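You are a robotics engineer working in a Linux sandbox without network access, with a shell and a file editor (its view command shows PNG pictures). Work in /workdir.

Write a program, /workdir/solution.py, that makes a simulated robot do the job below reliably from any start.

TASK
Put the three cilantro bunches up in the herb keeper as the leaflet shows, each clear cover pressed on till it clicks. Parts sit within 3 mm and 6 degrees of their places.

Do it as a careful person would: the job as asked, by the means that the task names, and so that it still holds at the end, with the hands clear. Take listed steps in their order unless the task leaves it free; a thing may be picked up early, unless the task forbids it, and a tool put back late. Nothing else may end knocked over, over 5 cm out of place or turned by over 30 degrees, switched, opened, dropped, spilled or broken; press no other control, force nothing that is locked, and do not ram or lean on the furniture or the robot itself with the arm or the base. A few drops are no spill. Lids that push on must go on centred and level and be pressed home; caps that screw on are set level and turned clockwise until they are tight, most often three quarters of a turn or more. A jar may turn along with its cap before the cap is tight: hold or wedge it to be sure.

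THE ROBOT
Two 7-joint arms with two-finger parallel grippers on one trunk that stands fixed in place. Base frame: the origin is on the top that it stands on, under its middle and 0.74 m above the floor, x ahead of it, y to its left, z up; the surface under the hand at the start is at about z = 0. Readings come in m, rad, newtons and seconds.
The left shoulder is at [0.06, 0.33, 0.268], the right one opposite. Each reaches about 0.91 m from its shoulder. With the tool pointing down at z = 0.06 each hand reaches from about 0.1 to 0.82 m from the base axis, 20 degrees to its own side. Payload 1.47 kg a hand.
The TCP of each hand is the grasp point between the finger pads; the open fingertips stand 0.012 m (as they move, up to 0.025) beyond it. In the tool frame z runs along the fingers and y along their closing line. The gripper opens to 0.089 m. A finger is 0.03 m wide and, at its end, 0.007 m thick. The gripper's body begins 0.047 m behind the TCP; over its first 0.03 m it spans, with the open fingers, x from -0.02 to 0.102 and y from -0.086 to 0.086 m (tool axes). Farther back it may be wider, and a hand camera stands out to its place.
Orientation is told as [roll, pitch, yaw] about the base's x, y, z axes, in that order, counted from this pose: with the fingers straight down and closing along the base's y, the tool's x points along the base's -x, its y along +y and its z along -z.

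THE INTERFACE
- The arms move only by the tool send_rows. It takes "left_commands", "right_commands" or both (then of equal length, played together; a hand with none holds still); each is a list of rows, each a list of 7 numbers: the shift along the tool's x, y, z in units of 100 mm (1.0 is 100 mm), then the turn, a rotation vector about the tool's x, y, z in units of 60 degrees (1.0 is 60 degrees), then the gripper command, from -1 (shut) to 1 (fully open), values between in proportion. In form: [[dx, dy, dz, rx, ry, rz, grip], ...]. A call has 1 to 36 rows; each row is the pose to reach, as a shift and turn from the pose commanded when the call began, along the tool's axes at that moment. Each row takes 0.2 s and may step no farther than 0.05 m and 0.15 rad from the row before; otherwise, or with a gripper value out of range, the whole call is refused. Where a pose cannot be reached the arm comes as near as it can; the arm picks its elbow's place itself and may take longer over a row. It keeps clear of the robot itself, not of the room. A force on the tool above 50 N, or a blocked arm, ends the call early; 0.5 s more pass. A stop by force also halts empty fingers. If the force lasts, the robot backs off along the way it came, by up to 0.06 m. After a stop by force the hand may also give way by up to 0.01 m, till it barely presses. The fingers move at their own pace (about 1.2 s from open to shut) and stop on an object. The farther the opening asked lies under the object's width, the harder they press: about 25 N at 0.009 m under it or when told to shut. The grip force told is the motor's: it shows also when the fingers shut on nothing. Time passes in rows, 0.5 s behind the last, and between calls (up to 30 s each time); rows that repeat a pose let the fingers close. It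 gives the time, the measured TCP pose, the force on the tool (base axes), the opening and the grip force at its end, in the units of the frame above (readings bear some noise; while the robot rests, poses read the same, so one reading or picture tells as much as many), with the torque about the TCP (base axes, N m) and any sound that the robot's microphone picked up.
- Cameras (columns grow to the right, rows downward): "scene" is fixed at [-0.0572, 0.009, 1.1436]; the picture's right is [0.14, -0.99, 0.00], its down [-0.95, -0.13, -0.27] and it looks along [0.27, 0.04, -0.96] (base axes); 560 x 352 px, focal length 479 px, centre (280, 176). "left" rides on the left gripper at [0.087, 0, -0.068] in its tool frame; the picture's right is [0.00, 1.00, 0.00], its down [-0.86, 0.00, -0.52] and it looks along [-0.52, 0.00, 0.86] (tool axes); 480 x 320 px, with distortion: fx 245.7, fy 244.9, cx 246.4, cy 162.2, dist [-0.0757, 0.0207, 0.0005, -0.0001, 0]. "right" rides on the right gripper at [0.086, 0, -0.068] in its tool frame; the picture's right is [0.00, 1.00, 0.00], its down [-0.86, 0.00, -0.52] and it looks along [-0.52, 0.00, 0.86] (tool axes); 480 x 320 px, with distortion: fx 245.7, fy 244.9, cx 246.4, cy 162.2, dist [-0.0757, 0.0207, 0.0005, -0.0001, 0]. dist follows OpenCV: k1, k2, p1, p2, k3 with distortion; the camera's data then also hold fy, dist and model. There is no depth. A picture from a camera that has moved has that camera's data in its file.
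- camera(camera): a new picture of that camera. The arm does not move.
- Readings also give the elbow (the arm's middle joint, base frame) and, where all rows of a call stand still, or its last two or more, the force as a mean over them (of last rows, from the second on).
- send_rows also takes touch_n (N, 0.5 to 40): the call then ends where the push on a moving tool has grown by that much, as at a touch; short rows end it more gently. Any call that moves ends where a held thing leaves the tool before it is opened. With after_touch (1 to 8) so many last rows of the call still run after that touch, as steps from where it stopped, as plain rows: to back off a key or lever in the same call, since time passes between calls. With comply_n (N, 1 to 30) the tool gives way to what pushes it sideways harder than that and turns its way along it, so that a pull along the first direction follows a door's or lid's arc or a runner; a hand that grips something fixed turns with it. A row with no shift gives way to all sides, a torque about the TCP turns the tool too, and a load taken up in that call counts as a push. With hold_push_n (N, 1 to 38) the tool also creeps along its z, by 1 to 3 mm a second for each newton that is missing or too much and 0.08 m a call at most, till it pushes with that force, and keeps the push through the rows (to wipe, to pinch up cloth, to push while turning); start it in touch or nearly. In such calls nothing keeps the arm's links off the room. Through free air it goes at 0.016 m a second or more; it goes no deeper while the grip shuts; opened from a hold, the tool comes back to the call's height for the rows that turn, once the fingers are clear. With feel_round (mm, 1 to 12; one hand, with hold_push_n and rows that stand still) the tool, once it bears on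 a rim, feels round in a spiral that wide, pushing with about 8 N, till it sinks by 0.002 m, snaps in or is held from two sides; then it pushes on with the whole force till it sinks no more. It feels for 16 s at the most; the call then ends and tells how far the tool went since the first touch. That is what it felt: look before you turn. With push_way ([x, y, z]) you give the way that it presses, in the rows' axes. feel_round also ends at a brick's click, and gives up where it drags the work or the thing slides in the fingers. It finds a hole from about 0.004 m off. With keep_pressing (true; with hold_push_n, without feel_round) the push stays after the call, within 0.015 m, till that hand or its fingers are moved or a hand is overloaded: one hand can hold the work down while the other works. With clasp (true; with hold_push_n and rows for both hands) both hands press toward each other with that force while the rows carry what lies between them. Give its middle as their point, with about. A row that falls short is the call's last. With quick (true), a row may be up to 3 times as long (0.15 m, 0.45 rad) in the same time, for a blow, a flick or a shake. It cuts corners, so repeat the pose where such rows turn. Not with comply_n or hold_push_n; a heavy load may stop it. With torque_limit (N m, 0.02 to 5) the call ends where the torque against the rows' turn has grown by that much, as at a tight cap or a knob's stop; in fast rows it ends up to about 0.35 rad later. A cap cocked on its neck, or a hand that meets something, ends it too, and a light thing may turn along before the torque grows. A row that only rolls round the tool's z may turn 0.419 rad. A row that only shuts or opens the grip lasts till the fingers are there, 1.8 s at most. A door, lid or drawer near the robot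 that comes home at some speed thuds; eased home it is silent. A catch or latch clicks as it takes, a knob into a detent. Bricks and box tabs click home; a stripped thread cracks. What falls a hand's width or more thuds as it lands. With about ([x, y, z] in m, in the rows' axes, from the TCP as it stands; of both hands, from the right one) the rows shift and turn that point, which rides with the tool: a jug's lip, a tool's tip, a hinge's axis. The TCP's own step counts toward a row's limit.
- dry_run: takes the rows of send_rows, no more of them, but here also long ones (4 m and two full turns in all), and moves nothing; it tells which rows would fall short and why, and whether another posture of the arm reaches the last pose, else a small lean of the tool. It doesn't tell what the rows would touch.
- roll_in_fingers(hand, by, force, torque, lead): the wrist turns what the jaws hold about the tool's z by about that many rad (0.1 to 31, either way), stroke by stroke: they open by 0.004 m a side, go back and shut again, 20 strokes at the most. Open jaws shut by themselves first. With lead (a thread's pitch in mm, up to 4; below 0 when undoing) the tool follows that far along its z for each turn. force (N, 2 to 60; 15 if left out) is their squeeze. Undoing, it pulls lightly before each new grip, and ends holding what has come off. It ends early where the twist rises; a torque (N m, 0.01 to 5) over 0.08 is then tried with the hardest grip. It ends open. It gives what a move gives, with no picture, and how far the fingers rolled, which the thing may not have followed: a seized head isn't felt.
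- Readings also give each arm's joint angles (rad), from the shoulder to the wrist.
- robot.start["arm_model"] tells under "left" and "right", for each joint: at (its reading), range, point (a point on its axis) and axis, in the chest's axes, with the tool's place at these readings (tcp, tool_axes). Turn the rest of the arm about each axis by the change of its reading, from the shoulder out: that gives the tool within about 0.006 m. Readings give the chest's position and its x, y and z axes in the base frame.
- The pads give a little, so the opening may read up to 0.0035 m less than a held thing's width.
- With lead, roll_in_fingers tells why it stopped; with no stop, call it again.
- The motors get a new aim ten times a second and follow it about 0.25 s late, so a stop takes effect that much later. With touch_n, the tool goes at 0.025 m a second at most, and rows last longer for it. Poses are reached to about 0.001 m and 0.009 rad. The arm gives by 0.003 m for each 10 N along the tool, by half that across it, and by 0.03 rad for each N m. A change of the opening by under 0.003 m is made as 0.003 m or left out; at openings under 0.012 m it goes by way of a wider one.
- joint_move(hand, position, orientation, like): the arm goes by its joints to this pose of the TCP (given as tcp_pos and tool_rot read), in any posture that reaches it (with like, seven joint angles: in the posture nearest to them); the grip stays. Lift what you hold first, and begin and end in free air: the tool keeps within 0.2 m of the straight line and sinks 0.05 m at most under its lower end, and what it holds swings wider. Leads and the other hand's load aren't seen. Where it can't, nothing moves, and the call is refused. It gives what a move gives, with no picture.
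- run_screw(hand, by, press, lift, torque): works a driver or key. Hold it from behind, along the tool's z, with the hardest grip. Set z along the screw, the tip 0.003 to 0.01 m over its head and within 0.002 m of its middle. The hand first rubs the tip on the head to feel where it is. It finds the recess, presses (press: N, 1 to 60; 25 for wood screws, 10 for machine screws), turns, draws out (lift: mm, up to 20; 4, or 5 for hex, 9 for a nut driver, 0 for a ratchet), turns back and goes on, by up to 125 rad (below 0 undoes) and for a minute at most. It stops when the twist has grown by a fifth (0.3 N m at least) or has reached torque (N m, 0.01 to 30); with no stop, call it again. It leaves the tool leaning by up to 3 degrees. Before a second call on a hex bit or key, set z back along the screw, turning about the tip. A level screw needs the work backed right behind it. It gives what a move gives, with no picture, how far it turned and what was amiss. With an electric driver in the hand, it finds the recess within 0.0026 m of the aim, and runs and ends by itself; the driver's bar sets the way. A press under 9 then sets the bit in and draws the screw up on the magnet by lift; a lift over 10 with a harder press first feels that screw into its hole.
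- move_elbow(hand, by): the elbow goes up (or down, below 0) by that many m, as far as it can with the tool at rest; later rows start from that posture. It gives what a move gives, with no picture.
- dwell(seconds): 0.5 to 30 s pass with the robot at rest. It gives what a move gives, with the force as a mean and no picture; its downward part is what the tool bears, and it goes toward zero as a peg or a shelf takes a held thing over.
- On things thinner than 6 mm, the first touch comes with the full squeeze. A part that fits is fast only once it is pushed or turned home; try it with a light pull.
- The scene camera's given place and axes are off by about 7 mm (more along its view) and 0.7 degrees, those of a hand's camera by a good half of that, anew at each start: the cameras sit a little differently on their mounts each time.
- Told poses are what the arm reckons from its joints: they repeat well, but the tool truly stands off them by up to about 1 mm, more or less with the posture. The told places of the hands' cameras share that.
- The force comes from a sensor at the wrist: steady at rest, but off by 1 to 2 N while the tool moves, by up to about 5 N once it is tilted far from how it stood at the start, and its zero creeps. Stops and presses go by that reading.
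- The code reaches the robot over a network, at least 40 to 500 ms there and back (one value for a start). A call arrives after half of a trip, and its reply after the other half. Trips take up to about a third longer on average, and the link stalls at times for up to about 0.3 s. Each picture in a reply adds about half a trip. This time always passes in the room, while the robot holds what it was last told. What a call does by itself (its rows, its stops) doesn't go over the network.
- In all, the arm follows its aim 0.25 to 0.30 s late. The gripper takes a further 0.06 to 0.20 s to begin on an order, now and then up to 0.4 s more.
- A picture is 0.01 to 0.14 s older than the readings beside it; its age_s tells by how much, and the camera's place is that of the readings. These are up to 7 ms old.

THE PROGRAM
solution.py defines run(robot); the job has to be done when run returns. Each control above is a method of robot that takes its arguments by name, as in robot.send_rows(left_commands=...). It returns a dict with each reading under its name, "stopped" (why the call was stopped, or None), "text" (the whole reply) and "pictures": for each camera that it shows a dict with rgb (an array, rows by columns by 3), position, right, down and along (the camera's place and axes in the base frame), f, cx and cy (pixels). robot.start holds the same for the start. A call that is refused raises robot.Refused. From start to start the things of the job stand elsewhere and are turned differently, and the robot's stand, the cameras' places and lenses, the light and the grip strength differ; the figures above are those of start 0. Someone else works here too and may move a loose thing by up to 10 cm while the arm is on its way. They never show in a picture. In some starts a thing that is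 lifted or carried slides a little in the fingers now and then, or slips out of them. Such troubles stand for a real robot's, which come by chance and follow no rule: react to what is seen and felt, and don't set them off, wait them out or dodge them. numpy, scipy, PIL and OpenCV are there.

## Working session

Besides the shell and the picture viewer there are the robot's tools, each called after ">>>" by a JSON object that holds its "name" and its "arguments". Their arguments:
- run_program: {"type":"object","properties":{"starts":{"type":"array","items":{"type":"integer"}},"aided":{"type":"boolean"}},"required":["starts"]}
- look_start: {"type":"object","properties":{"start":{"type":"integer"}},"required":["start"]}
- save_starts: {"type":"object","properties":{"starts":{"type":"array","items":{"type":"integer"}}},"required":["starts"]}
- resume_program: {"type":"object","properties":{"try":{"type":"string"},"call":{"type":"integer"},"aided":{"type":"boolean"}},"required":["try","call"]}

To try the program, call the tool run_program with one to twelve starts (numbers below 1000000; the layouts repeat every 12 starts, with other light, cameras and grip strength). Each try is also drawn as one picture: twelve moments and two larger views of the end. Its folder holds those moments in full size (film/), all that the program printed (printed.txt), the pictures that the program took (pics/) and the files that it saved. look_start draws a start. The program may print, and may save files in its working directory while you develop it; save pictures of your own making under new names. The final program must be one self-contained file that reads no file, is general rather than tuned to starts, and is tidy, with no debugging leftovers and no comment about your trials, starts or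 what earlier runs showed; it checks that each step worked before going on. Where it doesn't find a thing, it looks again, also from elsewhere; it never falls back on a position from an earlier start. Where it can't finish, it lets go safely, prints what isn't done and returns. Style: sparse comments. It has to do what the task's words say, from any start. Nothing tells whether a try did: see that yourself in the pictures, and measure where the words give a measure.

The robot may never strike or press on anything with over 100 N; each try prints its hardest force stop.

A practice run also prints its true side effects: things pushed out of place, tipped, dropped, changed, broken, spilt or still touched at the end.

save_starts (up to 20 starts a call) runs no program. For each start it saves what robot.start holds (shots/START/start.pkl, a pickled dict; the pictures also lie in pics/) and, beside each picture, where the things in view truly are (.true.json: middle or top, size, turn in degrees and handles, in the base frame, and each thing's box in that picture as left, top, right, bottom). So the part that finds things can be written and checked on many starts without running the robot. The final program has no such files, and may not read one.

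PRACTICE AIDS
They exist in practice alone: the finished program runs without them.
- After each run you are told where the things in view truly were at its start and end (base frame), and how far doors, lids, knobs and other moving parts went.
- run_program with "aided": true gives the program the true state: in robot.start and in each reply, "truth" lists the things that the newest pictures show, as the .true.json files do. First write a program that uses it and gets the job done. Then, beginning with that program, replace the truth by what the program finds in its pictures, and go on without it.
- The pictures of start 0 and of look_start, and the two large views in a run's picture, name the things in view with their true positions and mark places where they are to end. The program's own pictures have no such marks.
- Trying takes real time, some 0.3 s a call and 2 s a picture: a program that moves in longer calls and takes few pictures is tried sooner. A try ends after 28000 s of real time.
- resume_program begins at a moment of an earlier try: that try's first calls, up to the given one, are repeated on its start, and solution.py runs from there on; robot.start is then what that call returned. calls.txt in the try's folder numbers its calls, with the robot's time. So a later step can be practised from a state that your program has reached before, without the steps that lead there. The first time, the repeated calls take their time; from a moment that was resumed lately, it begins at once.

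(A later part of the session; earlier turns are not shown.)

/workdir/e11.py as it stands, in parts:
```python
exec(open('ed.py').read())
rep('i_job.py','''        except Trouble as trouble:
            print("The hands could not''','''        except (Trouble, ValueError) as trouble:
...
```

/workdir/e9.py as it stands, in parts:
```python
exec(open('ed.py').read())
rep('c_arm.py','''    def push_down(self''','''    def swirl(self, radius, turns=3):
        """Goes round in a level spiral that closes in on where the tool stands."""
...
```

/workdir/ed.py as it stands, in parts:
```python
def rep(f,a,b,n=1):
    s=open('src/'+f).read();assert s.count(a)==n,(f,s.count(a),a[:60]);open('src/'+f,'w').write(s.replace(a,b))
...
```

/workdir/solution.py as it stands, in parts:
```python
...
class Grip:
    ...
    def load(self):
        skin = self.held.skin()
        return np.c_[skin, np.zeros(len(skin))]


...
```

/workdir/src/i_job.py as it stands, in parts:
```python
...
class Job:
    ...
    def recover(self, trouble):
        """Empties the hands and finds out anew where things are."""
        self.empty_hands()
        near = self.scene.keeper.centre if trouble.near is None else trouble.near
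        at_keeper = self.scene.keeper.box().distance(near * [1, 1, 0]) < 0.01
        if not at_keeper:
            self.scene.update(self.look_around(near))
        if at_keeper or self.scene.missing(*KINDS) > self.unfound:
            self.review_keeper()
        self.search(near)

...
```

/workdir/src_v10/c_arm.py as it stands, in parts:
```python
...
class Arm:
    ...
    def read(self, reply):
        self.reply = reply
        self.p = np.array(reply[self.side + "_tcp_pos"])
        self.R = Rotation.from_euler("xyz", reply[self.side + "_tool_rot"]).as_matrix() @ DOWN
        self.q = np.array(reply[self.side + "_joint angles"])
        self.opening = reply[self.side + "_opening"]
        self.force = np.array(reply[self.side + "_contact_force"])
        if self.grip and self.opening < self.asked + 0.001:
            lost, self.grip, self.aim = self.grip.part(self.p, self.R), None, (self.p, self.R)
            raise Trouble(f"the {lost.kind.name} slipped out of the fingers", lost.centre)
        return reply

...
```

>>> {"name": "run_program", "arguments": {"starts": [264,265,266,267,268,269,270,271]}}

```text
start 264: the program ran to its end; ended at 1185 s after 501 calls; force stops 0; side effects: none; picture: runs/039_start264/film.png
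truly, at the start (base frame, m): keeper cup middle [0.159, 0.174, 0.035], turned -28.0 degrees; stem holder middle [0.34, 0.258, 0.028], turned 169.0 degrees; cilantro bunch middle [0.242, -0.189, 0.03], turned -90.0 degrees; keeper cup middle [0.21, 0.326, 0.039], turned -90.0 degrees; stem holder middle [0.317, 0.349, 0.028], turned 136.0 degrees; cilantro bunch middle [0.242, -0.264, 0.03], turned -90.0 degrees; keeper cup middle [0.192, 0.437, 0.039], turned 96.0 degrees; stem holder middle [0.312, 0.477, 0.023], turned 22.0 degrees; cilantro bunch middle [0.242, -0.339, 0.03], turned -90.0 degrees; clear cover middle [0.399, -0.08, 0.028], turned -125.0 degrees; clear cover middle [0.388, -0.171, 0.038], turned -177.0 degrees; clear cover middle [0.371, -0.371, 0.038], turned -159.0 degrees; herb keeper leaflet middle [0.557, 0.289, 0.133], turned -96.0 degrees; cup board middle [0.265, 0.326, 0.005], turned -90.0 degrees; herb keeper base middle [0.3, 0.026, 0.016], turned -90.0 degrees; glass lid middle [0.33, 0.83, 0.2], turned -86.0 degrees
truly, at the end (base frame, m): keeper cup middle [0.3, -0.059, 0.043], turned 33.0 degrees; stem holder middle [0.3, -0.059, 0.064], turned 166.0 degrees; cilantro bunch middle [0.299, 0.027, 0.09], turned 47.0 degrees; keeper cup middle [0.299, 0.111, 0.043], turned -74.0 degrees; stem holder middle [0.299, 0.027, 0.064], turned 137.0 degrees; cilantro bunch middle [0.298, 0.112, 0.09], turned 48.0 degrees; keeper cup middle [0.3, 0.027, 0.043], turned 96.0 degrees; stem holder middle [0.299, 0.112, 0.064], turned 23.0 degrees; cilantro bunch middle [0.299, -0.058, 0.09], turned 106.0 degrees; clear cover middle [0.3, -0.059, 0.118], turned -14.0 degrees; clear cover middle [0.3, 0.027, 0.118], turned -42.0 degrees;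 clear cover middle [0.299, 0.111, 0.118], turned -71.0 degrees; cup board middle [0.265, 0.326, 0.005], turned -90.0 degrees; herb board middle [0.295, -0.264, 0.011], turned -90.0 degrees; herb keeper leaflet middle [0.557, 0.289, 0.133], turned -96.0 degrees
truly, parts that move: top right island unit drawer slides from 0 (shut) to 475 (open) mm: 0 at the start, 0 to 0 on the way, 0 at the end
Done: all three covers clicked.

start 265: the program ran to its end; ended at 937 s after 430 calls; force stops 0; side effects: none; picture: runs/039_start265/film.png
truly, at the start (base frame, m): keeper cup middle [0.236, 0.124, 0.039], turned -21.0 degrees; stem holder middle [0.325, 0.099, 0.028], turned 97.0 degrees; cilantro bunch middle [0.3, -0.298, 0.03], turned -90.0 degrees; keeper cup middle [0.26, 0.216, 0.039], turned -93.0 degrees; stem holder middle [0.396, 0.175, 0.028], turned -18.0 degrees; cilantro bunch middle [0.3, -0.373, 0.03], turned -90.0 degrees; keeper cup middle [0.217, 0.319, 0.039], turned 131.0 degrees; stem holder middle [0.414, 0.277, 0.028], turned -21.0 degrees; cilantro bunch middle [0.3, -0.448, 0.03], turned -90.0 degrees; clear cover middle [0.408, -0.287, 0.038], turned 163.0 degrees; clear cover middle [0.45, -0.164, 0.028], turned 89.0 degrees; clear cover middle [0.448, -0.503, 0.037], turned 177.0 degrees; herb keeper base middle [0.35, -0.074, 0.016], turned -90.0 degrees; herb keeper leaflet middle [0.603, 0.149, 0.133], turned -82.0 degrees; cup board middle [0.315, 0.213, 0.005], turned -93.0 degrees; herb board middle [0.353, -0.373, 0.011], turned -90.0 degrees
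truly, at the end (base frame, m): keeper cup middle [0.35, -0.073, 0.043], turned -21.0 degrees; stem holder middle [0.349, -0.159, 0.064], turned 50.0 degrees; cilantro bunch middle [0.35, -0.159, 0.09], turned 63.0 degrees; keeper cup middle [0.349, -0.158, 0.043], turned -65.0 degrees; stem holder middle [0.349, -0.073, 0.064], turned -14.0 degrees; cilantro bunch middle [0.35, -0.073, 0.09], turned 73.0 degrees; keeper cup middle [0.351, 0.011, 0.043], turned 131.0 degrees; stem holder middle [0.351, 0.011, 0.064], turned -5.0 degrees; cilantro bunch middle [0.351, 0.011, 0.09], turned 56.0 degrees; clear cover middle [0.349, -0.159, 0.118], turned 73.0 degrees; clear cover middle [0.35, -0.073, 0.118], turned 49.0 degrees; clear cover middle [0.351, 0.011, 0.118], turned -131.0 degrees; herb board middle [0.353, -0.373, 0.011], turned -90.0 degrees; cup board middle [0.315, 0.213, 0.005], turned -93.0 degrees
Done: all three covers clicked.

start 266: the program ran to its end; ended at 985 s after 482 calls; force stops 0; side effects: none; picture: runs/039_start266/film.png
truly, at the start (base frame, m): keeper cup middle [0.227, 0.188, 0.039], turned -113.0 degrees; cilantro bunch middle [0.245, -0.26, 0.03], turned -93.0 degrees; keeper cup middle [0.21, 0.276, 0.039], turned -90.0 degrees; stem holder middle [0.289, 0.314, 0.028], turned -16.0 degrees; keeper cup middle [0.42, 0.394, 0.026], turned 87.0 degrees; stem holder middle [0.296, 0.387, 0.028], turned -172.0 degrees; clear cover middle [0.413, -0.12, 0.028], turned 47.0 degrees; clear cover middle [0.428, -0.314, 0.038], turned 169.0 degrees; clear cover middle [0.422, -0.418, 0.038], turned 62.0 degrees; herb keeper leaflet middle [0.536, 0.225, 0.133], turned -96.0 degrees; herb keeper base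 middle [0.3, -0.024, 0.016], turned -90.0 degrees; glass lid middle [0.33, 0.78, 0.2], turned -86.0 degrees; ladle middle [0.575, 0.72, 0.204], turned 94.0 degrees; cup board middle [0.265, 0.276, 0.005], turned -90.0 degrees
truly, at the end (base frame, m): keeper cup middle [0.301, -0.109, 0.043], turned 6.0 degrees; stem holder middle [0.3, 0.061, 0.064], turned -85.0 degrees; cilantro bunch middle [0.3, -0.023, 0.09], turned 62.0 degrees; keeper cup middle [0.301, -0.024, 0.043], turned -130.0 degrees; stem holder middle [0.301, -0.023, 0.064], turned -65.0 degrees; cilantro bunch middle [0.3, -0.11, 0.09], turned 24.0 degrees; keeper cup middle [0.301, 0.061, 0.043], turned 110.0 degrees; stem holder middle [0.301, -0.109, 0.064], turned -174.0 degrees; cilantro bunch middle [0.3, 0.061, 0.09], turned 37.0 degrees; clear cover middle [0.301, -0.109, 0.118], turned -9.0 degrees; clear cover middle [0.3, -0.024, 0.118], turned -21.0 degrees; clear cover middle [0.301, 0.061, 0.118], turned 129.0 degrees; herb board middle [0.295, -0.337, 0.011], turned -93.0 degrees; cup board middle [0.265, 0.276, 0.005], turned -90.0 degrees; herb keeper leaflet middle [0.536, 0.225, 0.133], turned -96.0 degrees
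truly, parts that move: top right island unit drawer slides from 0 (shut) to 475 (open) mm: 0 at the start, 0 to 0 on the way, 0 at the end; second right island unit drawer slides from 0 (shut) to 475 (open) mm: 0 at the start, 0 to 0 on the way, 0 at the end
Done: all three covers clicked.

start 267: the program ran to its end; ended at 1047 s after 500 calls; force stops 0; side effects: none; picture: runs/039_start267/film.png
truly, at the start (base frame, m): keeper cup middle [0.211, 0.153, 0.039], turned 24.0 degrees; stem holder middle [0.338, 0.185, 0.028], turned -122.0 degrees; cilantro bunch middle [0.292, -0.289, 0.03], turned -90.0 degrees; keeper cup middle [0.248, 0.253, 0.039], turned -76.0 degrees; stem holder middle [0.414, 0.255, 0.028], turned -92.0 degrees; cilantro bunch middle [0.292, -0.364, 0.03], turned -90.0 degrees; keeper cup middle [0.27, 0.33, 0.039], turned -94.0 degrees; stem holder middle [0.428, 0.321, 0.028], turned -3.0 degrees; cilantro bunch middle [0.292, -0.439, 0.03], turned -90.0 degrees; clear cover middle [0.25, -0.175, 0.028], turned 46.0 degrees; clear cover middle [0.446, -0.231, 0.037], turned 145.0 degrees; clear cover middle [0.421, -0.461, 0.038], turned -54.0 degrees; herb keeper leaflet middle [0.619, 0.103, 0.133], turned -84.0 degrees; herb keeper base middle [0.35, -0.074, 0.016], turned -90.0 degrees; cup board middle [0.319, 0.237, 0.005], turned -94.0 degrees
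truly, at the end (base frame, m): keeper cup middle [0.35, -0.159, 0.043], turned 28.0 degrees; stem holder middle [0.35, 0.011, 0.064], turned -119.0 degrees; cilantro bunch middle [0.35, -0.072, 0.09], turned 57.0 degrees; keeper cup middle [0.351, 0.011, 0.043], turned -148.0 degrees; stem holder middle [0.35, -0.073, 0.064], turned -101.0 degrees; cilantro bunch middle [0.351, 0.012, 0.09], turned 33.0 degrees; keeper cup middle [0.351, -0.073, 0.043], turned -173.0 degrees; stem holder middle [0.35, -0.159, 0.064], turned -3.0 degrees; cilantro bunch middle [0.35, -0.16, 0.09], turned 66.0 degrees; clear cover middle [0.35, -0.159, 0.118], turned 15.0 degrees; clear cover middle [0.351, -0.073, 0.118], turned 12.0 degrees; clear cover middle [0.351, 0.011, 0.118], turned -49.0 degrees; herb board middle [0.345, -0.364, 0.011], turned -90.0 degrees; cup board middle [0.319, 0.237, 0.005], turned -94.0 degrees
Done: all three covers clicked.

start 268: the program ran to its end; ended at 960 s after 461 calls; force stops 0; side effects: none; picture: runs/039_start268/film.png
truly, at the start (base frame, m): keeper cup middle [0.193, 0.099, 0.035], turned -99.0 degrees; stem holder middle [0.413, 0.129, 0.028], turned 25.0 degrees; cilantro bunch middle [0.285, -0.311, 0.03], turned -85.0 degrees; keeper cup middle [0.26, 0.226, 0.039], turned -90.0 degrees; stem holder middle [0.339, 0.329, 0.028], turned -13.0 degrees; cilantro bunch middle [0.291, -0.386, 0.03], turned -85.0 degrees; keeper cup middle [0.227, 0.312, 0.039], turned 134.0 degrees; stem holder middle [0.436, 0.336, 0.023], turned 54.0 degrees; cilantro bunch middle [0.298, -0.461, 0.03], turned -85.0 degrees; clear cover middle [0.413, -0.286, 0.038], turned 57.0 degrees; clear cover middle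 [0.469, -0.366, 0.038], turned -166.0 degrees; clear cover middle [0.484, -0.48, 0.038], turned -43.0 degrees; herb keeper base middle [0.35, -0.074, 0.016], turned -90.0 degrees; herb keeper leaflet middle [0.584, 0.059, 0.133], turned -91.0 degrees; cup board middle [0.315, 0.226, 0.005], turned -90.0 degrees; herb board middle [0.344, -0.381, 0.011], turned -85.0 degrees
truly, at the end (base frame, m): keeper cup middle [0.351, -0.073, 0.043], turned -101.0 degrees; stem holder middle [0.351, -0.159, 0.064], turned 14.0 degrees; cilantro bunch middle [0.35, -0.159, 0.09], turned 41.0 degrees; keeper cup middle [0.351, -0.159, 0.043], turned -91.0 degrees; stem holder middle [0.35, -0.074, 0.064], turned -33.0 degrees; cilantro bunch middle [0.35, -0.074, 0.09], turned 35.0 degrees; keeper cup middle [0.35, 0.011, 0.043], turned 113.0 degrees; stem holder middle [0.35, 0.011, 0.064], turned 51.0 degrees; cilantro bunch middle [0.349, 0.01, 0.09], turned 26.0 degrees; clear cover middle [0.351, -0.073, 0.118], turned 53.0 degrees; clear cover middle [0.35, 0.011, 0.118], turned -150.0 degrees; clear cover middle [0.351, -0.159, 0.118], turned -49.0 degrees; herb board middle [0.344, -0.382, 0.011], turned -85.0 degrees; cup board middle [0.315, 0.226, 0.005], turned -90.0 degrees
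Done: all three covers clicked.

start 269: the program ran to its end; ended at 1100 s after 471 calls; force stops 0; side effects: none; picture: runs/039_start269/film.png
truly, at the start (base frame, m): keeper cup middle [0.231, 0.113, 0.039], turned 112.0 degrees; stem holder middle [0.313, 0.107, 0.028], turned -21.0 degrees; cilantro bunch middle [0.242, -0.289, 0.03], turned -90.0 degrees; keeper cup middle [0.19, 0.233, 0.039], turned 111.0 degrees; stem holder middle [0.289, 0.25, 0.028], turned 82.0 degrees; cilantro bunch middle [0.242, -0.364, 0.03], turned -90.0 degrees; keeper cup middle [0.224, 0.349, 0.039], turned 42.0 degrees; stem holder middle [0.363, 0.256, 0.028], turned -91.0 degrees; cilantro bunch middle [0.242, -0.439, 0.03], turned -90.0 degrees; clear cover middle [0.2, -0.191, 0.033], turned 149.0 degrees; clear cover middle [0.416, -0.17, 0.028], turned -62.0 degrees; clear cover middle [0.382, -0.509, 0.035], turned -134.0 degrees; herb keeper leaflet middle [0.542, 0.205, 0.133], turned -83.0 degrees; cup board middle [0.268, 0.228, 0.005], turned -87.0 degrees; herb keeper base middle [0.3, -0.074, 0.016], turned -90.0 degrees
truly, at the end (base frame, m): keeper cup middle [0.3, -0.158, 0.043], turned 112.0 degrees; stem holder middle [0.299, -0.159, 0.064], turned -18.0 degrees; cilantro bunch middle [0.3, -0.158, 0.09], turned 43.0 degrees; keeper cup middle [0.3, 0.012, 0.043], turned 103.0 degrees; stem holder middle [0.299, -0.073, 0.064], turned 96.0 degrees; cilantro bunch middle [0.299, -0.075, 0.09], turned 75.0 degrees; keeper cup middle [0.3, -0.073, 0.043], turned 52.0 degrees; stem holder middle [0.3, 0.011, 0.064], turned -91.0 degrees; cilantro bunch middle [0.299, 0.011, 0.09], turned 59.0 degrees; clear cover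 middle [0.3, -0.073, 0.118], turned 32.0 degrees; clear cover middle [0.3, 0.012, 0.118], turned 70.0 degrees; clear cover middle [0.3, -0.158, 0.118], turned -56.0 degrees; herb board middle [0.295, -0.364, 0.011], turned -90.0 degrees; cup board middle [0.268, 0.228, 0.005], turned -87.0 degrees
Done: all three covers clicked.

start 270: the program ran to its end; ended at 1215 s after 588 calls; force stops 0; side effects: none; picture: runs/039_start270/film.png
truly, at the start (base frame, m): keeper cup middle [0.307, 0.216, 0.039], turned 57.0 degrees; stem holder middle [0.338, 0.139, 0.028], turned -4.0 degrees; cilantro bunch middle [0.296, -0.321, 0.03], turned -92.0 degrees; keeper cup middle [0.156, 0.215, 0.026], turned 99.0 degrees; stem holder middle [0.416, 0.105, 0.028], turned 79.0 degrees; cilantro bunch middle [0.293, -0.396, 0.03], turned -92.0 degrees; stem holder middle [0.395, 0.308, 0.028], turned 35.0 degrees; cilantro bunch middle [0.29, -0.471, 0.03], turned -92.0 degrees; clear cover middle [0.458, -0.285, 0.038], turned -169.0 degrees; clear cover middle [0.48, -0.41, 0.038], turned 173.0 degrees; clear cover middle [0.416, -0.479, 0.038], turned 39.0 degrees; herb keeper leaflet middle [0.584, 0.059, 0.133], turned -95.0 degrees; herb keeper base middle [0.35, -0.074, 0.016], turned -90.0 degrees; glass lid middle [0.38, 0.73, 0.2], turned -86.0 degrees; ladle middle [0.625, 0.67, 0.204], turned 94.0 degrees; cup board middle [0.315, 0.226, 0.005], turned -90.0 degrees
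truly, at the end (base frame, m): keeper cup middle [0.35, -0.158, 0.043], turned 59.0 degrees; stem holder middle [0.35, -0.074, 0.064], turned -8.0 degrees; cilantro bunch middle [0.35, -0.075, 0.09], turned 25.0 degrees; keeper cup middle [0.351, -0.074, 0.043], turned -132.0 degrees; stem holder middle [0.35, -0.158, 0.064], turned 53.0 degrees; cilantro bunch middle [0.35, -0.159, 0.09], turned 55.0 degrees; keeper cup middle [0.35, 0.012, 0.043], turned -124.0 degrees; stem holder middle [0.35, 0.011, 0.064], turned 13.0 degrees; cilantro bunch middle [0.349, 0.011, 0.09], turned 45.0 degrees; clear cover middle [0.35, -0.158, 0.118], turned -69.0 degrees; clear cover middle [0.35, 0.012, 0.118], turned -145.0 degrees; clear cover middle [0.351, -0.074, 0.118], turned -49.0 degrees; herb board middle [0.346, -0.398, 0.011], turned -92.0 degrees; cup board middle [0.315, 0.226, 0.005], turned -90.0 degrees
truly, parts that move: top right island unit drawer slides from 0 (shut) to 475 (open) mm: 0 at the start, 0 to 0 on the way, 0 at the end; second right island unit drawer slides from 0 (shut) to 475 (open) mm: 0 at the start, 0 to 0 on the way, 0 at the end
Done: all three covers clicked.

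start 271: the program ran to its end; ended at 987 s after 485 calls; force stops 0; side effects: none; picture: runs/039_start271/film.png
truly, at the start (base frame, m): keeper cup middle [0.408, 0.253, 0.039], turned 0.0 degrees; stem holder middle [0.335, 0.146, 0.028], turned -123.0 degrees; cilantro bunch middle [0.302, -0.281, 0.03], turned -98.0 degrees; keeper cup middle [0.26, 0.226, 0.039], turned -90.0 degrees; stem holder middle [0.329, 0.279, 0.028], turned -178.0 degrees; cilantro bunch middle [0.291, -0.355, 0.03], turned -98.0 degrees; keeper cup middle [0.193, 0.321, 0.035], turned -99.0 degrees; stem holder middle [0.345, 0.396, 0.022], turned -166.0 degrees; cilantro bunch middle [0.281, -0.43, 0.03], turned -98.0 degrees; clear cover middle [0.483, -0.216, 0.028], turned 158.0 degrees; clear cover middle [0.448, -0.377, 0.066], turned -98.0 degrees; cup board middle [0.315, 0.226, 0.005], turned -90.0 degrees; herb keeper base middle [0.35, -0.074, 0.016], turned -90.0 degrees; herb keeper leaflet middle [0.62, 0.15, 0.133], turned -99.0 degrees; glass lid middle [0.38, 0.73, 0.2], turned -86.0 degrees
truly, at the end (base frame, m): keeper cup middle [0.35, -0.074, 0.043], turned -6.0 degrees; stem holder middle [0.349, -0.158, 0.064], turned -136.0 degrees; cilantro bunch middle [0.349, 0.011, 0.09], turned 45.0 degrees; keeper cup middle [0.35, -0.158, 0.043], turned -48.0 degrees; stem holder middle [0.35, -0.074, 0.064], turned -176.0 degrees; cilantro bunch middle [0.35, -0.075, 0.09], turned 35.0 degrees; keeper cup middle [0.35, 0.011, 0.043], turned -53.0 degrees; stem holder middle [0.35, 0.011, 0.064], turned -105.0 degrees; cilantro bunch middle [0.349, -0.157, 0.09], turned 44.0 degrees; clear cover middle [0.35, -0.158, 0.118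], turned -40.0 degrees; clear cover middle [0.35, -0.074, 0.118], turned -97.0 degrees; clear cover middle [0.35, 0.011, 0.118], turned -98.0 degrees; herb board middle [0.344, -0.363, 0.011], turned -98.0 degrees; cup board middle [0.315, 0.226, 0.005], turned -90.0 degrees
truly, parts that move: top right island unit drawer slides from 0 (shut) to 475 (open) mm: 0 at the start, 0 to 0 on the way, 0 at the end; second right island unit drawer slides from 0 (shut) to 475 (open) mm: 0 at the start, 0 to 0 on the way, 0 at the end
Done: all three covers clicked.
```

```bash
cd /workdir; for d in runs/039*; do echo $d $(grep -c dwell $d/calls.txt) $(cat $d/printed.txt); done; ls runs/039_start264 runs/039_start264/film; tail -3 runs/039_start264/calls.txt; grep -v "send_rows$\|camera$\|joint_move$\|dwell$" runs/039_start264/calls.txt | head
```

```text
runs/039_start264 4 Done: all three covers clicked.
runs/039_start265 2 Done: all three covers clicked.
runs/039_start266 4 Done: all three covers clicked.
runs/039_start267 4 Done: all three covers clicked.
runs/039_start268 2 Done: all three covers clicked.
runs/039_start269 4 Done: all three covers clicked.
runs/039_start270 2 Done: all three covers clicked.
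runs/039_start271 2 Done: all three covers clicked.
runs/039_start264:
calls.txt
film
film.png
pics
printed.txt
solution.py

runs/039_start264/film:
00_0s.png
01_39s.png
02_74s.png
03_127s.png
04_179s.png
05_257s.png
06_415s.png
07_579s.png
08_765s.png
09_898s.png
10_1052s.png
11_1185s.png
499 1180.1 s dwell
500 1182.8 s joint_move
501 1185.2 s send_rows
```

View /workdir/runs/039_start264/film.png

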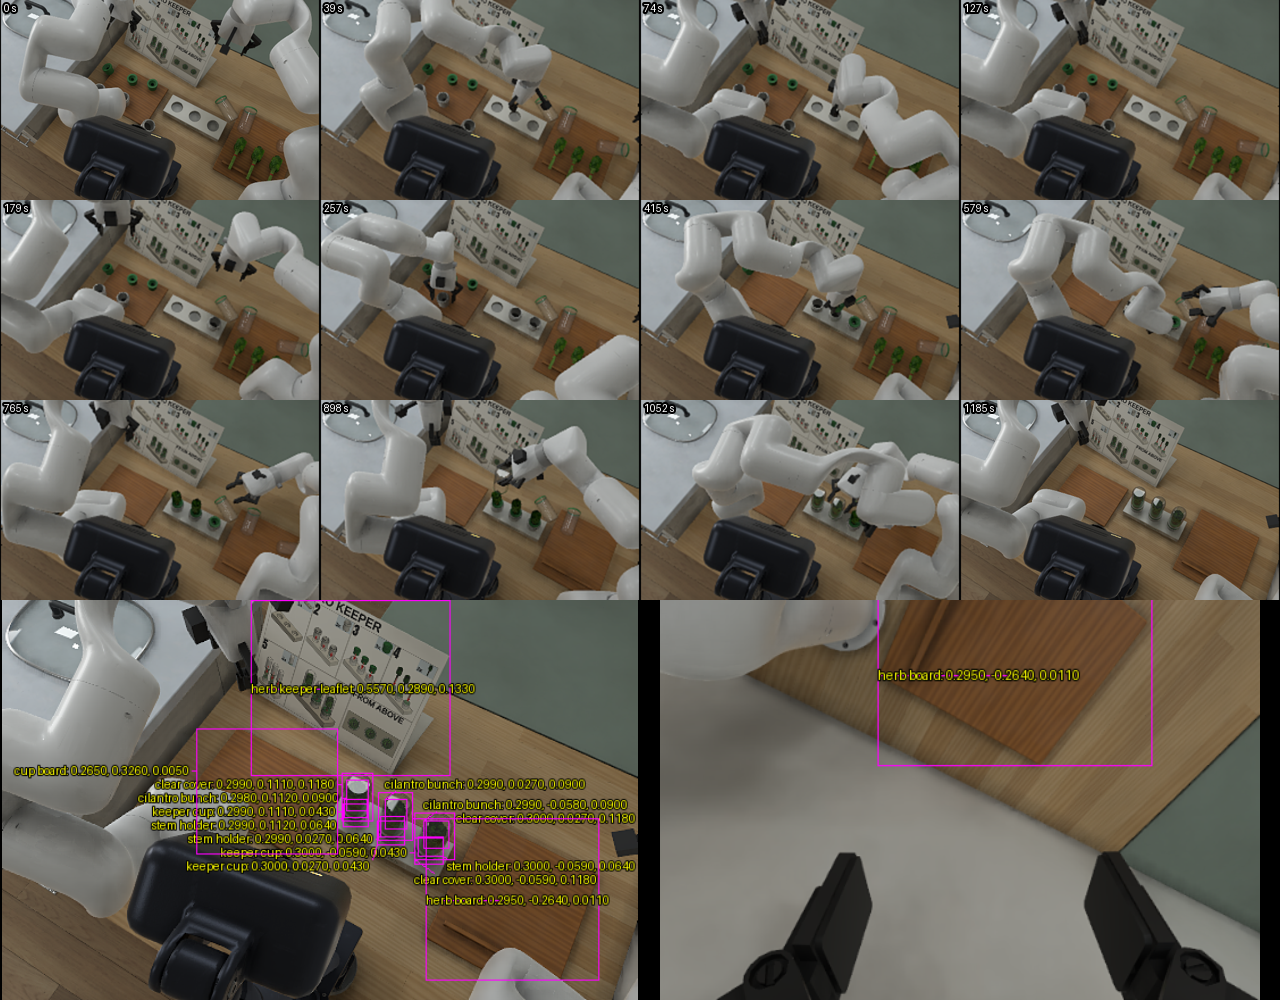

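```bash
cd /workdir; cat > e12.py <<'EOF'
exec(open('ed.py').read())
rep('i_job.py','''        """Empties the hands and finds out anew where things are."""
''','''        """Empties the hands and finds out anew where things are."""
        print("Looking again, as", trouble)
''')
rep('c_arm.py','''        if self.grip and self.opening < self.asked + 0.001:
''','''        if "thud" in reply["text"]:
            print("Something was heard to fall.")
        if self.grip and self.opening < self.asked + 0.001:
''')
EOF
python3 e12.py; python3 fin.py solution.py; python3 -m py_compile solution.py; python3 - <<'EOF'
import pickle,glob
d=pickle.load(open(sorted(glob.glob('/workdir/shots/*/start.pkl'))[0],'rb'));print(list(d));print('thud' in d['text'], d['text'][:200])
EOF
diff final_v10.py solution.py; cp solution.py final_v11.py; cp -r src src_v11
```

```text
unused in edges {'channel', 'x'}
unused in edges {'channel', 'x'}
unused in place {'view'}
unused in place {'view'}
unused const _
2149 lines; longest 120
['stopped', 'text', 'time_s', 'left_tcp_pos', 'left_tool_rot', 'left_contact_force', 'left_torque', 'left_opening', 'left_grasp_force', 'left_joint angles', 'left_elbow', 'right_tcp_pos', 'right_tool_rot', 'right_contact_force', 'right_torque', 'right_opening', 'right_grasp_force', 'right_joint angles', 'right_elbow', 'chest position', 'chest axes', 'pictures', 'arm_model']
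False time_s: 0.0
left_tcp_pos: [0.3225, 0.4339, 0.2798]
left_tool_rot: [0.0, 0.0, 0.003]
left_contact_force: [0.0, 0.0, 0.0]
left_torque: [0.0, 0.0, 0.0]
left_opening: 0.0888
left_grasp_force: 0.0
left_joi
391a392,393
>         if "thud" in reply["text"]:
>             print("Something was heard to fall.")
2086a2089
>         print("Looking again, as", trouble)
```

>>> {"name": "run_program", "arguments": {"starts": [272,273,274,275,276,277,278,279]}}

```text
start 272: the program ran to its end; ended at 1164 s after 495 calls; force stops 0; side effects: none; picture: runs/040_start272/film.png
truly, at the start (base frame, m): keeper cup middle [0.24, 0.03, 0.026], turned 177.0 degrees; stem holder middle [0.36, 0.105, 0.028], turned 98.0 degrees; cilantro bunch middle [0.292, -0.289, 0.03], turned -90.0 degrees; keeper cup middle [0.222, 0.238, 0.039], turned 63.0 degrees; stem holder middle [0.385, 0.212, 0.028], turned -14.0 degrees; cilantro bunch middle [0.292, -0.364, 0.03], turned -90.0 degrees; keeper cup middle [0.266, 0.422, 0.026], turned -41.0 degrees; stem holder middle [0.427, 0.357, 0.024], turned 91.0 degrees; cilantro bunch middle [0.292, -0.439, 0.03], turned -90.0 degrees; clear cover middle [0.496, -0.14, 0.028], turned 52.0 degrees; clear cover middle [0.432, -0.352, 0.038], turned 166.0 degrees; clear cover middle [0.45, -0.454, 0.066], turned -90.0 degrees; herb keeper base middle [0.35, -0.074, 0.016], turned -90.0 degrees; herb keeper leaflet middle [0.601, 0.198, 0.133], turned -78.0 degrees; glass lid middle [0.38, 0.73, 0.2], turned -86.0 degrees; cup board middle [0.309, 0.222, 0.005], turned -93.0 degrees
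truly, at the end (base frame, m): keeper cup middle [0.351, -0.074, 0.043], turned -150.0 degrees; stem holder middle [0.35, -0.158, 0.064], turned 99.0 degrees; cilantro bunch middle [0.35, -0.157, 0.09], turned 61.0 degrees; keeper cup middle [0.351, -0.159, 0.043], turned -157.0 degrees; stem holder middle [0.351, -0.074, 0.064], turned -11.0 degrees; cilantro bunch middle [0.35, -0.075, 0.09], turned 45.0 degrees; keeper cup middle [0.35, 0.011, 0.043], turned -113.0 degrees; stem holder middle [0.35, 0.011, 0.064], turned -166.0 degrees; cilantro bunch middle [0.35, 0.011, 0.09], turned 44.0 degrees; clear cover middle [0.351, -0.073, 0.118], turned 110.0 degrees; clear cover middle [0.351, -0.159, 0.118], turned 21.0 degrees; clear cover middle [0.35, 0.011, 0.118], turned -90.0 degrees; herb board middle [0.345, -0.364, 0.011], turned -90.0 degrees; cup board middle [0.309, 0.222, 0.005], turned -93.0 degrees
truly, parts that move: top right island unit drawer slides from 0 (shut) to 475 (open) mm: 0 at the start, 0 to 0 on the way, 0 at the end
Looking again, as the cup slipped out of the fingers
Done: all three covers clicked.

start 273: the program ran to its end; ended at 1049 s after 432 calls; force stops 0; side effects: none; picture: runs/040_start273/film.png
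truly, at the start (base frame, m): keeper cup middle [0.254, 0.137, 0.039], turned -88.0 degrees; stem holder middle [0.398, 0.114, 0.028], turned 32.0 degrees; cilantro bunch middle [0.3, -0.306, 0.03], turned -92.0 degrees; keeper cup middle [0.23, 0.209, 0.039], turned -176.0 degrees; stem holder middle [0.344, 0.23, 0.028], turned 152.0 degrees; cilantro bunch middle [0.297, -0.381, 0.03], turned -92.0 degrees; keeper cup middle [0.205, 0.311, 0.039], turned 169.0 degrees; stem holder middle [0.37, 0.346, 0.028], turned -78.0 degrees; cilantro bunch middle [0.294, -0.455, 0.03], turned -92.0 degrees; clear cover middle [0.428, -0.269, 0.038], turned -7.0 degrees; clear cover middle [0.42, -0.36, 0.038], turned -109.0 degrees; clear cover middle [0.484, -0.47, 0.038], turned -32.0 degrees; cup board middle [0.306, 0.229, 0.005], turned -88.0 degrees; herb keeper leaflet middle [0.605, 0.159, 0.133], turned -82.0 degrees; herb keeper base middle [0.35, -0.074, 0.016], turned -90.0 degrees; herb board middle [0.35, -0.383, 0.011], turned -92.0 degrees
truly, at the end (base frame, m): keeper cup middle [0.35, -0.073, 0.043], turned -87.0 degrees; stem holder middle [0.351, -0.158, 0.064], turned 52.0 degrees; cilantro bunch middle [0.353, -0.157, 0.09], turned 82.0 degrees; keeper cup middle [0.351, -0.159, 0.043], turned -169.0 degrees; stem holder middle [0.35, -0.073, 0.064], turned 143.0 degrees; cilantro bunch middle [0.351, 0.011, 0.09], turned 38.0 degrees; keeper cup middle [0.35, 0.012, 0.043], turned 149.0 degrees; stem holder middle [0.35, 0.012, 0.064], turned -80.0 degrees; cilantro bunch middle [0.351, -0.074, 0.09], turned 67.0 degrees; clear cover middle [0.35, -0.073, 0.118], turned 107.0 degrees; clear cover middle [0.351, -0.159, 0.118], turned 17.0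 degrees; clear cover middle [0.35, 0.012, 0.118], turned 122.0 degrees; herb board middle [0.35, -0.383, 0.011], turned -92.0 degrees; cup board middle [0.306, 0.229, 0.005], turned -88.0 degrees
Done: all three covers clicked.

start 274: the program ran to its end; ended at 1339 s after 563 calls; force stops 0; side effects: none; picture: runs/040_start274/film.png
truly, at the start (base frame, m): keeper cup middle [0.155, 0.063, 0.026], turned 74.0 degrees; stem holder middle [0.414, 0.121, 0.028], turned 124.0 degrees; cilantro bunch middle [0.292, -0.289, 0.03], turned -90.0 degrees; keeper cup middle [0.285, 0.227, 0.039], turned 155.0 degrees; stem holder middle [0.291, 0.121, 0.028], turned -115.0 degrees; cilantro bunch middle [0.292, -0.364, 0.03], turned -90.0 degrees; keeper cup middle [0.269, 0.395, 0.026], turned 12.0 degrees; stem holder middle [0.404, 0.324, 0.028], turned 18.0 degrees; cilantro bunch middle [0.292, -0.439, 0.03], turned -90.0 degrees; clear cover middle [0.465, -0.233, 0.038], turned -177.0 degrees; clear cover middle [0.478, -0.391, 0.038], turned -139.0 degrees; clear cover middle [0.47, -0.478, 0.038], turned 48.0 degrees; herb keeper base middle [0.35, -0.074, 0.016], turned -90.0 degrees; herb keeper leaflet middle [0.611, 0.083, 0.133], turned -100.0 degrees; cup board middle [0.311, 0.216, 0.005], turned -89.0 degrees; herb board middle [0.345, -0.364, 0.011], turned -90.0 degrees
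truly, at the end (base frame, m): keeper cup middle [0.35, 0.012, 0.043], turned 105.0 degrees; stem holder middle [0.35, -0.074, 0.064], turned 114.0 degrees; cilantro bunch middle [0.35, -0.073, 0.09], turned 48.0 degrees; keeper cup middle [0.35, -0.158, 0.043], turned 154.0 degrees; stem holder middle [0.35, -0.159, 0.064], turned -125.0 degrees; cilantro bunch middle [0.351, 0.01, 0.09], turned 34.0 degrees; keeper cup middle [0.35, -0.074, 0.043], turned 175.0 degrees; stem holder middle [0.35, 0.012, 0.064], turned 34.0 degrees; cilantro bunch middle [0.351, -0.159, 0.09], turned 25.0 degrees; clear cover middle [0.35, -0.074, 0.118], turned -168.0 degrees; clear cover middle [0.35, 0.012, 0.118], turned 135.0 degrees; clear cover middle [0.35, -0.158, 0.118], turned -21.0 degrees; herb board middle [0.345, -0.364, 0.011], turned -90.0 degrees; cup board middle [0.311, 0.216, 0.005], turned -89.0 degrees
truly, parts that move: top right island unit drawer slides from 0 (shut) to 475 (open) mm: 0 at the start, 0 to 0 on the way, 0 at the end; second right island unit drawer slides from 0 (shut) to 475 (open) mm: 0 at the start, 0 to 0 on the way, 0 at the end
Looking again, as the stem holder could not be gripped
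Done: all three covers clicked.

start 275: the program ran to its end; ended at 1219 s after 564 calls; force stops 0; side effects: none; picture: runs/040_start275/film.png
truly, at the start (base frame, m): keeper cup middle [0.272, 0.11, 0.039], turned 11.0 degrees; stem holder middle [0.389, 0.108, 0.028], turned -59.0 degrees; cilantro bunch middle [0.292, -0.289, 0.03], turned -90.0 degrees; keeper cup middle [0.217, 0.192, 0.039], turned -110.0 degrees; stem holder middle [0.374, 0.376, 0.024], turned 22.0 degrees; cilantro bunch middle [0.292, -0.364, 0.03], turned -90.0 degrees; keeper cup middle [0.26, 0.416, 0.026], turned 167.0 degrees; stem holder middle [0.345, 0.295, 0.028], turned 89.0 degrees; cilantro bunch middle [0.292, -0.439, 0.03], turned -90.0 degrees; clear cover middle [0.465, -0.262, 0.038], turned 147.0 degrees; clear cover middle [0.438, -0.382, 0.038], turned -174.0 degrees; clear cover middle [0.472, -0.479, 0.038], turned -45.0 degrees; herb keeper base middle [0.35, -0.074, 0.016], turned -90.0 degrees; cup board middle [0.319, 0.228, 0.005], turned -91.0 degrees; herb keeper leaflet middle [0.608, 0.129, 0.133], turned -83.0 degrees; herb board middle [0.345, -0.364, 0.011], turned -90.0 degrees
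truly, at the end (base frame, m): keeper cup middle [0.35, -0.158, 0.043], turned 12.0 degrees; stem holder middle [0.35, 0.011, 0.064], turned -71.0 degrees; cilantro bunch middle [0.35, -0.159, 0.09], turned 41.0 degrees; keeper cup middle [0.351, -0.073, 0.043], turned -79.0 degrees; stem holder middle [0.349, -0.158, 0.064], turned -76.0 degrees; cilantro bunch middle [0.352, -0.073, 0.09], turned 74.0 degrees; keeper cup middle [0.35, 0.011, 0.043], turned -6.0 degrees; stem holder middle [0.351, -0.073, 0.064], turned 44.0 degrees; cilantro bunch middle [0.349, 0.011, 0.09], turned 29.0 degrees; clear cover middle [0.351, -0.073, 0.118], turned -59.0 degrees; clear cover middle [0.35, -0.158, 0.118], turned 139.0 degrees; clear cover middle [0.35, 0.011, 0.118], turned 80.0 degrees; herb board middle [0.345, -0.364, 0.011], turned -90.0 degrees; cup board middle [0.319, 0.228, 0.005], turned -91.0 degrees
truly, parts that move: top right island unit drawer slides from 0 (shut) to 475 (open) mm: 0 at the start, 0 to 0 on the way, 0 at the end; second right island unit drawer slides from 0 (shut) to 475 (open) mm: 0 at the start, 0 to 0 on the way, 0 at the end
Looking again, as there is no way to the keeper with the bunch
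Done: all three covers clicked.

start 276: the program ran to its end; ended at 1018 s after 477 calls; force stops 0; side effects: none; picture: runs/040_start276/film.png
truly, at the start (base frame, m): keeper cup middle [0.159, 0.174, 0.035], turned -28.0 degrees; stem holder middle [0.34, 0.258, 0.028], turned 169.0 degrees; cilantro bunch middle [0.242, -0.189, 0.03], turned -90.0 degrees; keeper cup middle [0.21, 0.326, 0.039], turned -90.0 degrees; stem holder middle [0.317, 0.349, 0.028], turned 136.0 degrees; cilantro bunch middle [0.242, -0.264, 0.03], turned -90.0 degrees; stem holder middle [0.312, 0.477, 0.023], turned 22.0 degrees; cilantro bunch middle [0.242, -0.339, 0.03], turned -90.0 degrees; clear cover middle [0.399, -0.08, 0.028], turned -125.0 degrees; clear cover middle [0.388, -0.171, 0.038], turned -177.0 degrees; clear cover middle [0.371, -0.371, 0.038], turned -159.0 degrees; glass lid middle [0.33, 0.83, 0.2], turned -86.0 degrees; herb keeper base middle [0.3, 0.026, 0.016], turned -90.0 degrees; herb keeper leaflet middle [0.557, 0.289, 0.133], turned -96.0 degrees; ladle middle [0.575, 0.77, 0.204], turned 94.0 degrees; cup board middle [0.265, 0.326, 0.005], turned -90.0 degrees
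truly, at the end (base frame, m): keeper cup middle [0.3, -0.059, 0.043], turned 26.0 degrees; stem holder middle [0.3, -0.058, 0.064], turned 168.0 degrees; cilantro bunch middle [0.3, 0.112, 0.09], turned 70.0 degrees; keeper cup middle [0.3, 0.112, 0.043], turned -80.0 degrees; stem holder middle [0.3, 0.027, 0.064], turned 133.0 degrees; cilantro bunch middle [0.3, 0.028, 0.09], turned 76.0 degrees; keeper cup middle [0.3, 0.026, 0.043], turned 96.0 degrees; stem holder middle [0.3, 0.112, 0.064], turned 162.0 degrees; cilantro bunch middle [0.3, -0.057, 0.09], turned 103.0 degrees; clear cover middle [0.3, -0.059, 0.118], turned 45.0 degrees; clear cover middle [0.3, 0.026, 0.118], turned -42.0 degrees; clear cover middle [0.3, 0.112, 0.118], turned 169.0 degrees; cup board middle [0.265, 0.326, 0.005], turned -90.0 degrees; herb board middle [0.295, -0.264, 0.011], turned -90.0 degrees; herb keeper leaflet middle [0.557, 0.289, 0.133], turned -96.0 degrees
truly, parts that move: top right island unit drawer slides from 0 (shut) to 475 (open) mm: 0 at the start, 0 to 0 on the way, 0 at the end
Done: all three covers clicked.

start 277: the program ran to its end; ended at 973 s after 426 calls; force stops 0; side effects: none; picture: runs/040_start277/film.png
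truly, at the start (base frame, m): keeper cup middle [0.236, 0.124, 0.039], turned -21.0 degrees; stem holder middle [0.325, 0.099, 0.028], turned 97.0 degrees; cilantro bunch middle [0.3, -0.298, 0.03], turned -90.0 degrees; keeper cup middle [0.26, 0.216, 0.039], turned -93.0 degrees; stem holder middle [0.396, 0.175, 0.028], turned -18.0 degrees; cilantro bunch middle [0.3, -0.373, 0.03], turned -90.0 degrees; keeper cup middle [0.217, 0.319, 0.039], turned 131.0 degrees; stem holder middle [0.414, 0.277, 0.028], turned -21.0 degrees; cilantro bunch middle [0.3, -0.448, 0.03], turned -90.0 degrees; clear cover middle [0.408, -0.287, 0.038], turned 163.0 degrees; clear cover middle [0.45, -0.164, 0.028], turned 89.0 degrees; clear cover middle [0.448, -0.503, 0.037], turned 177.0 degrees; cup board middle [0.315, 0.213, 0.005], turned -93.0 degrees; herb keeper leaflet middle [0.603, 0.149, 0.133], turned -82.0 degrees; herb keeper base middle [0.35, -0.074, 0.016], turned -90.0 degrees; herb board middle [0.353, -0.373, 0.011], turned -90.0 degrees
truly, at the end (base frame, m): keeper cup middle [0.35, -0.074, 0.043], turned -21.0 degrees; stem holder middle [0.351, -0.159, 0.064], turned 152.0 degrees; cilantro bunch middle [0.351, -0.159, 0.09], turned 70.0 degrees; keeper cup middle [0.351, -0.159, 0.043], turned -103.0 degrees; stem holder middle [0.35, -0.074, 0.064], turned -15.0 degrees; cilantro bunch middle [0.349, -0.073, 0.09], turned 48.0 degrees; keeper cup middle [0.351, 0.011, 0.043], turned 139.0 degrees; stem holder middle [0.35, 0.011, 0.064], turned -5.0 degrees; cilantro bunch middle [0.35, 0.012, 0.09], turned 36.0 degrees; clear cover middle [0.35, -0.074, 0.118], turned -111.0 degrees; clear cover middle [0.351, -0.159, 0.118], turned -22.0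 degrees; clear cover middle [0.351, 0.011, 0.118], turned -131.0 degrees; herb board middle [0.353, -0.373, 0.011], turned -90.0 degrees; cup board middle [0.315, 0.213, 0.005], turned -93.0 degrees
Looking again, as the cover is not where it was
Done: all three covers clicked.

start 278: the program ran to its end; ended at 1193 s after 467 calls; force stops 0; side effects: none; picture: runs/040_start278/film.png
truly, at the start (base frame, m): keeper cup middle [0.227, 0.188, 0.039], turned -113.0 degrees; stem holder middle [0.21, 0.425, 0.024], turned 175.0 degrees; cilantro bunch middle [0.245, -0.26, 0.03], turned -93.0 degrees; keeper cup middle [0.21, 0.276, 0.039], turned -90.0 degrees; stem holder middle [0.289, 0.314, 0.028], turned -16.0 degrees; cilantro bunch middle [0.242, -0.335, 0.03], turned -93.0 degrees; keeper cup middle [0.42, 0.394, 0.026], turned 87.0 degrees; stem holder middle [0.296, 0.387, 0.028], turned -172.0 degrees; cilantro bunch middle [0.239, -0.41, 0.03], turned -93.0 degrees; clear cover middle [0.413, -0.12, 0.028], turned 47.0 degrees; clear cover middle [0.428, -0.314, 0.038], turned 169.0 degrees; clear cover middle [0.422, -0.418, 0.038], turned 62.0 degrees; herb keeper leaflet middle [0.536, 0.225, 0.133], turned -96.0 degrees; glass lid middle [0.33, 0.78, 0.2], turned -86.0 degrees; herb keeper base middle [0.3, -0.024, 0.016], turned -90.0 degrees; ladle middle [0.575, 0.72, 0.204], turned 94.0 degrees
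truly, at the end (base frame, m): keeper cup middle [0.3, -0.108, 0.043], turned -107.0 degrees; stem holder middle [0.3, 0.06, 0.064], turned -76.0 degrees; cilantro bunch middle [0.3, 0.061, 0.09], turned 44.0 degrees; keeper cup middle [0.3, -0.023, 0.043], turned -99.0 degrees; stem holder middle [0.3, -0.109, 0.064], turned -24.0 degrees; cilantro bunch middle [0.3, -0.109, 0.09], turned 37.0 degrees; keeper cup middle [0.3, 0.061, 0.043], turned 5.0 degrees; stem holder middle [0.3, -0.023, 0.064], turned -152.0 degrees; cilantro bunch middle [0.301, -0.023, 0.09], turned 89.0 degrees; clear cover middle [0.3, -0.108, 0.118], turned -10.0 degrees; clear cover middle [0.3, -0.023, 0.118], turned -19.0 degrees; clear cover middle [0.3, 0.061, 0.118], turned 128.0 degrees; herb board middle [0.295, -0.337, 0.011], turned -93.0 degrees; cup board middle [0.265, 0.276, 0.005], turned -90.0 degrees; herb keeper leaflet middle [0.536, 0.225, 0.133], turned -96.0 degrees
truly, parts that move: top right island unit drawer slides from 0 (shut) to 475 (open) mm: 0 at the start, 0 to 0 on the way, 0 at the end
Done: all three covers clicked.

start 279: the program ran to its end; ended at 888 s after 415 calls; force stops 0; side effects: none; picture: runs/040_start279/film.png
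truly, at the start (base frame, m): keeper cup middle [0.211, 0.153, 0.039], turned 24.0 degrees; stem holder middle [0.338, 0.185, 0.028], turned -122.0 degrees; cilantro bunch middle [0.292, -0.289, 0.03], turned -90.0 degrees; keeper cup middle [0.248, 0.253, 0.039], turned -76.0 degrees; stem holder middle [0.414, 0.255, 0.028], turned -92.0 degrees; cilantro bunch middle [0.292, -0.364, 0.03], turned -90.0 degrees; keeper cup middle [0.27, 0.33, 0.039], turned -94.0 degrees; stem holder middle [0.428, 0.321, 0.028], turned -3.0 degrees; cilantro bunch middle [0.292, -0.439, 0.03], turned -90.0 degrees; clear cover middle [0.25, -0.175, 0.028], turned 46.0 degrees; clear cover middle [0.446, -0.231, 0.037], turned 145.0 degrees; clear cover middle [0.421, -0.461, 0.038], turned -54.0 degrees; herb keeper leaflet middle [0.619, 0.103, 0.133], turned -84.0 degrees; glass lid middle [0.38, 0.73, 0.2], turned -86.0 degrees; ladle middle [0.625, 0.67, 0.204], turned 94.0 degrees; herb keeper base middle [0.35, -0.074, 0.016], turned -90.0 degrees
truly, at the end (base frame, m): keeper cup middle [0.35, -0.158, 0.043], turned 24.0 degrees; stem holder middle [0.35, -0.159, 0.064], turned -120.0 degrees; cilantro bunch middle [0.292, -0.289, 0.03], turned -90.0 degrees; keeper cup middle [0.35, 0.011, 0.043], turned -156.0 degrees; stem holder middle [0.35, -0.073, 0.064], turned -92.0 degrees; cilantro bunch middle [0.35, -0.159, 0.09], turned 61.0 degrees; keeper cup middle [0.35, -0.073, 0.043], turned 165.0 degrees; stem holder middle [0.524, 0.344, 0.022], turned -60.0 degrees; cilantro bunch middle [0.351, -0.074, 0.09], turned 60.0 degrees; clear cover middle [0.25, -0.175, 0.028], turned 46.0 degrees; clear cover middle [0.35, -0.158, 0.118], turned 2.0 degrees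; clear cover middle [0.35, -0.073, 0.118], turned -39.0 degrees; herb board middle [0.345, -0.364, 0.011], turned -90.0 degrees; cup board middle [0.319, 0.237, 0.005], turned -94.0 degrees
Looking again, as the stem holder slipped out of the fingers
Looking again, as no stem holder can be reached
Looking again, as no stem holder can be reached
Looking again, as no stem holder can be reached
Looking again, as the cover is not where it was
Not done: place 1 has no stem holder
```

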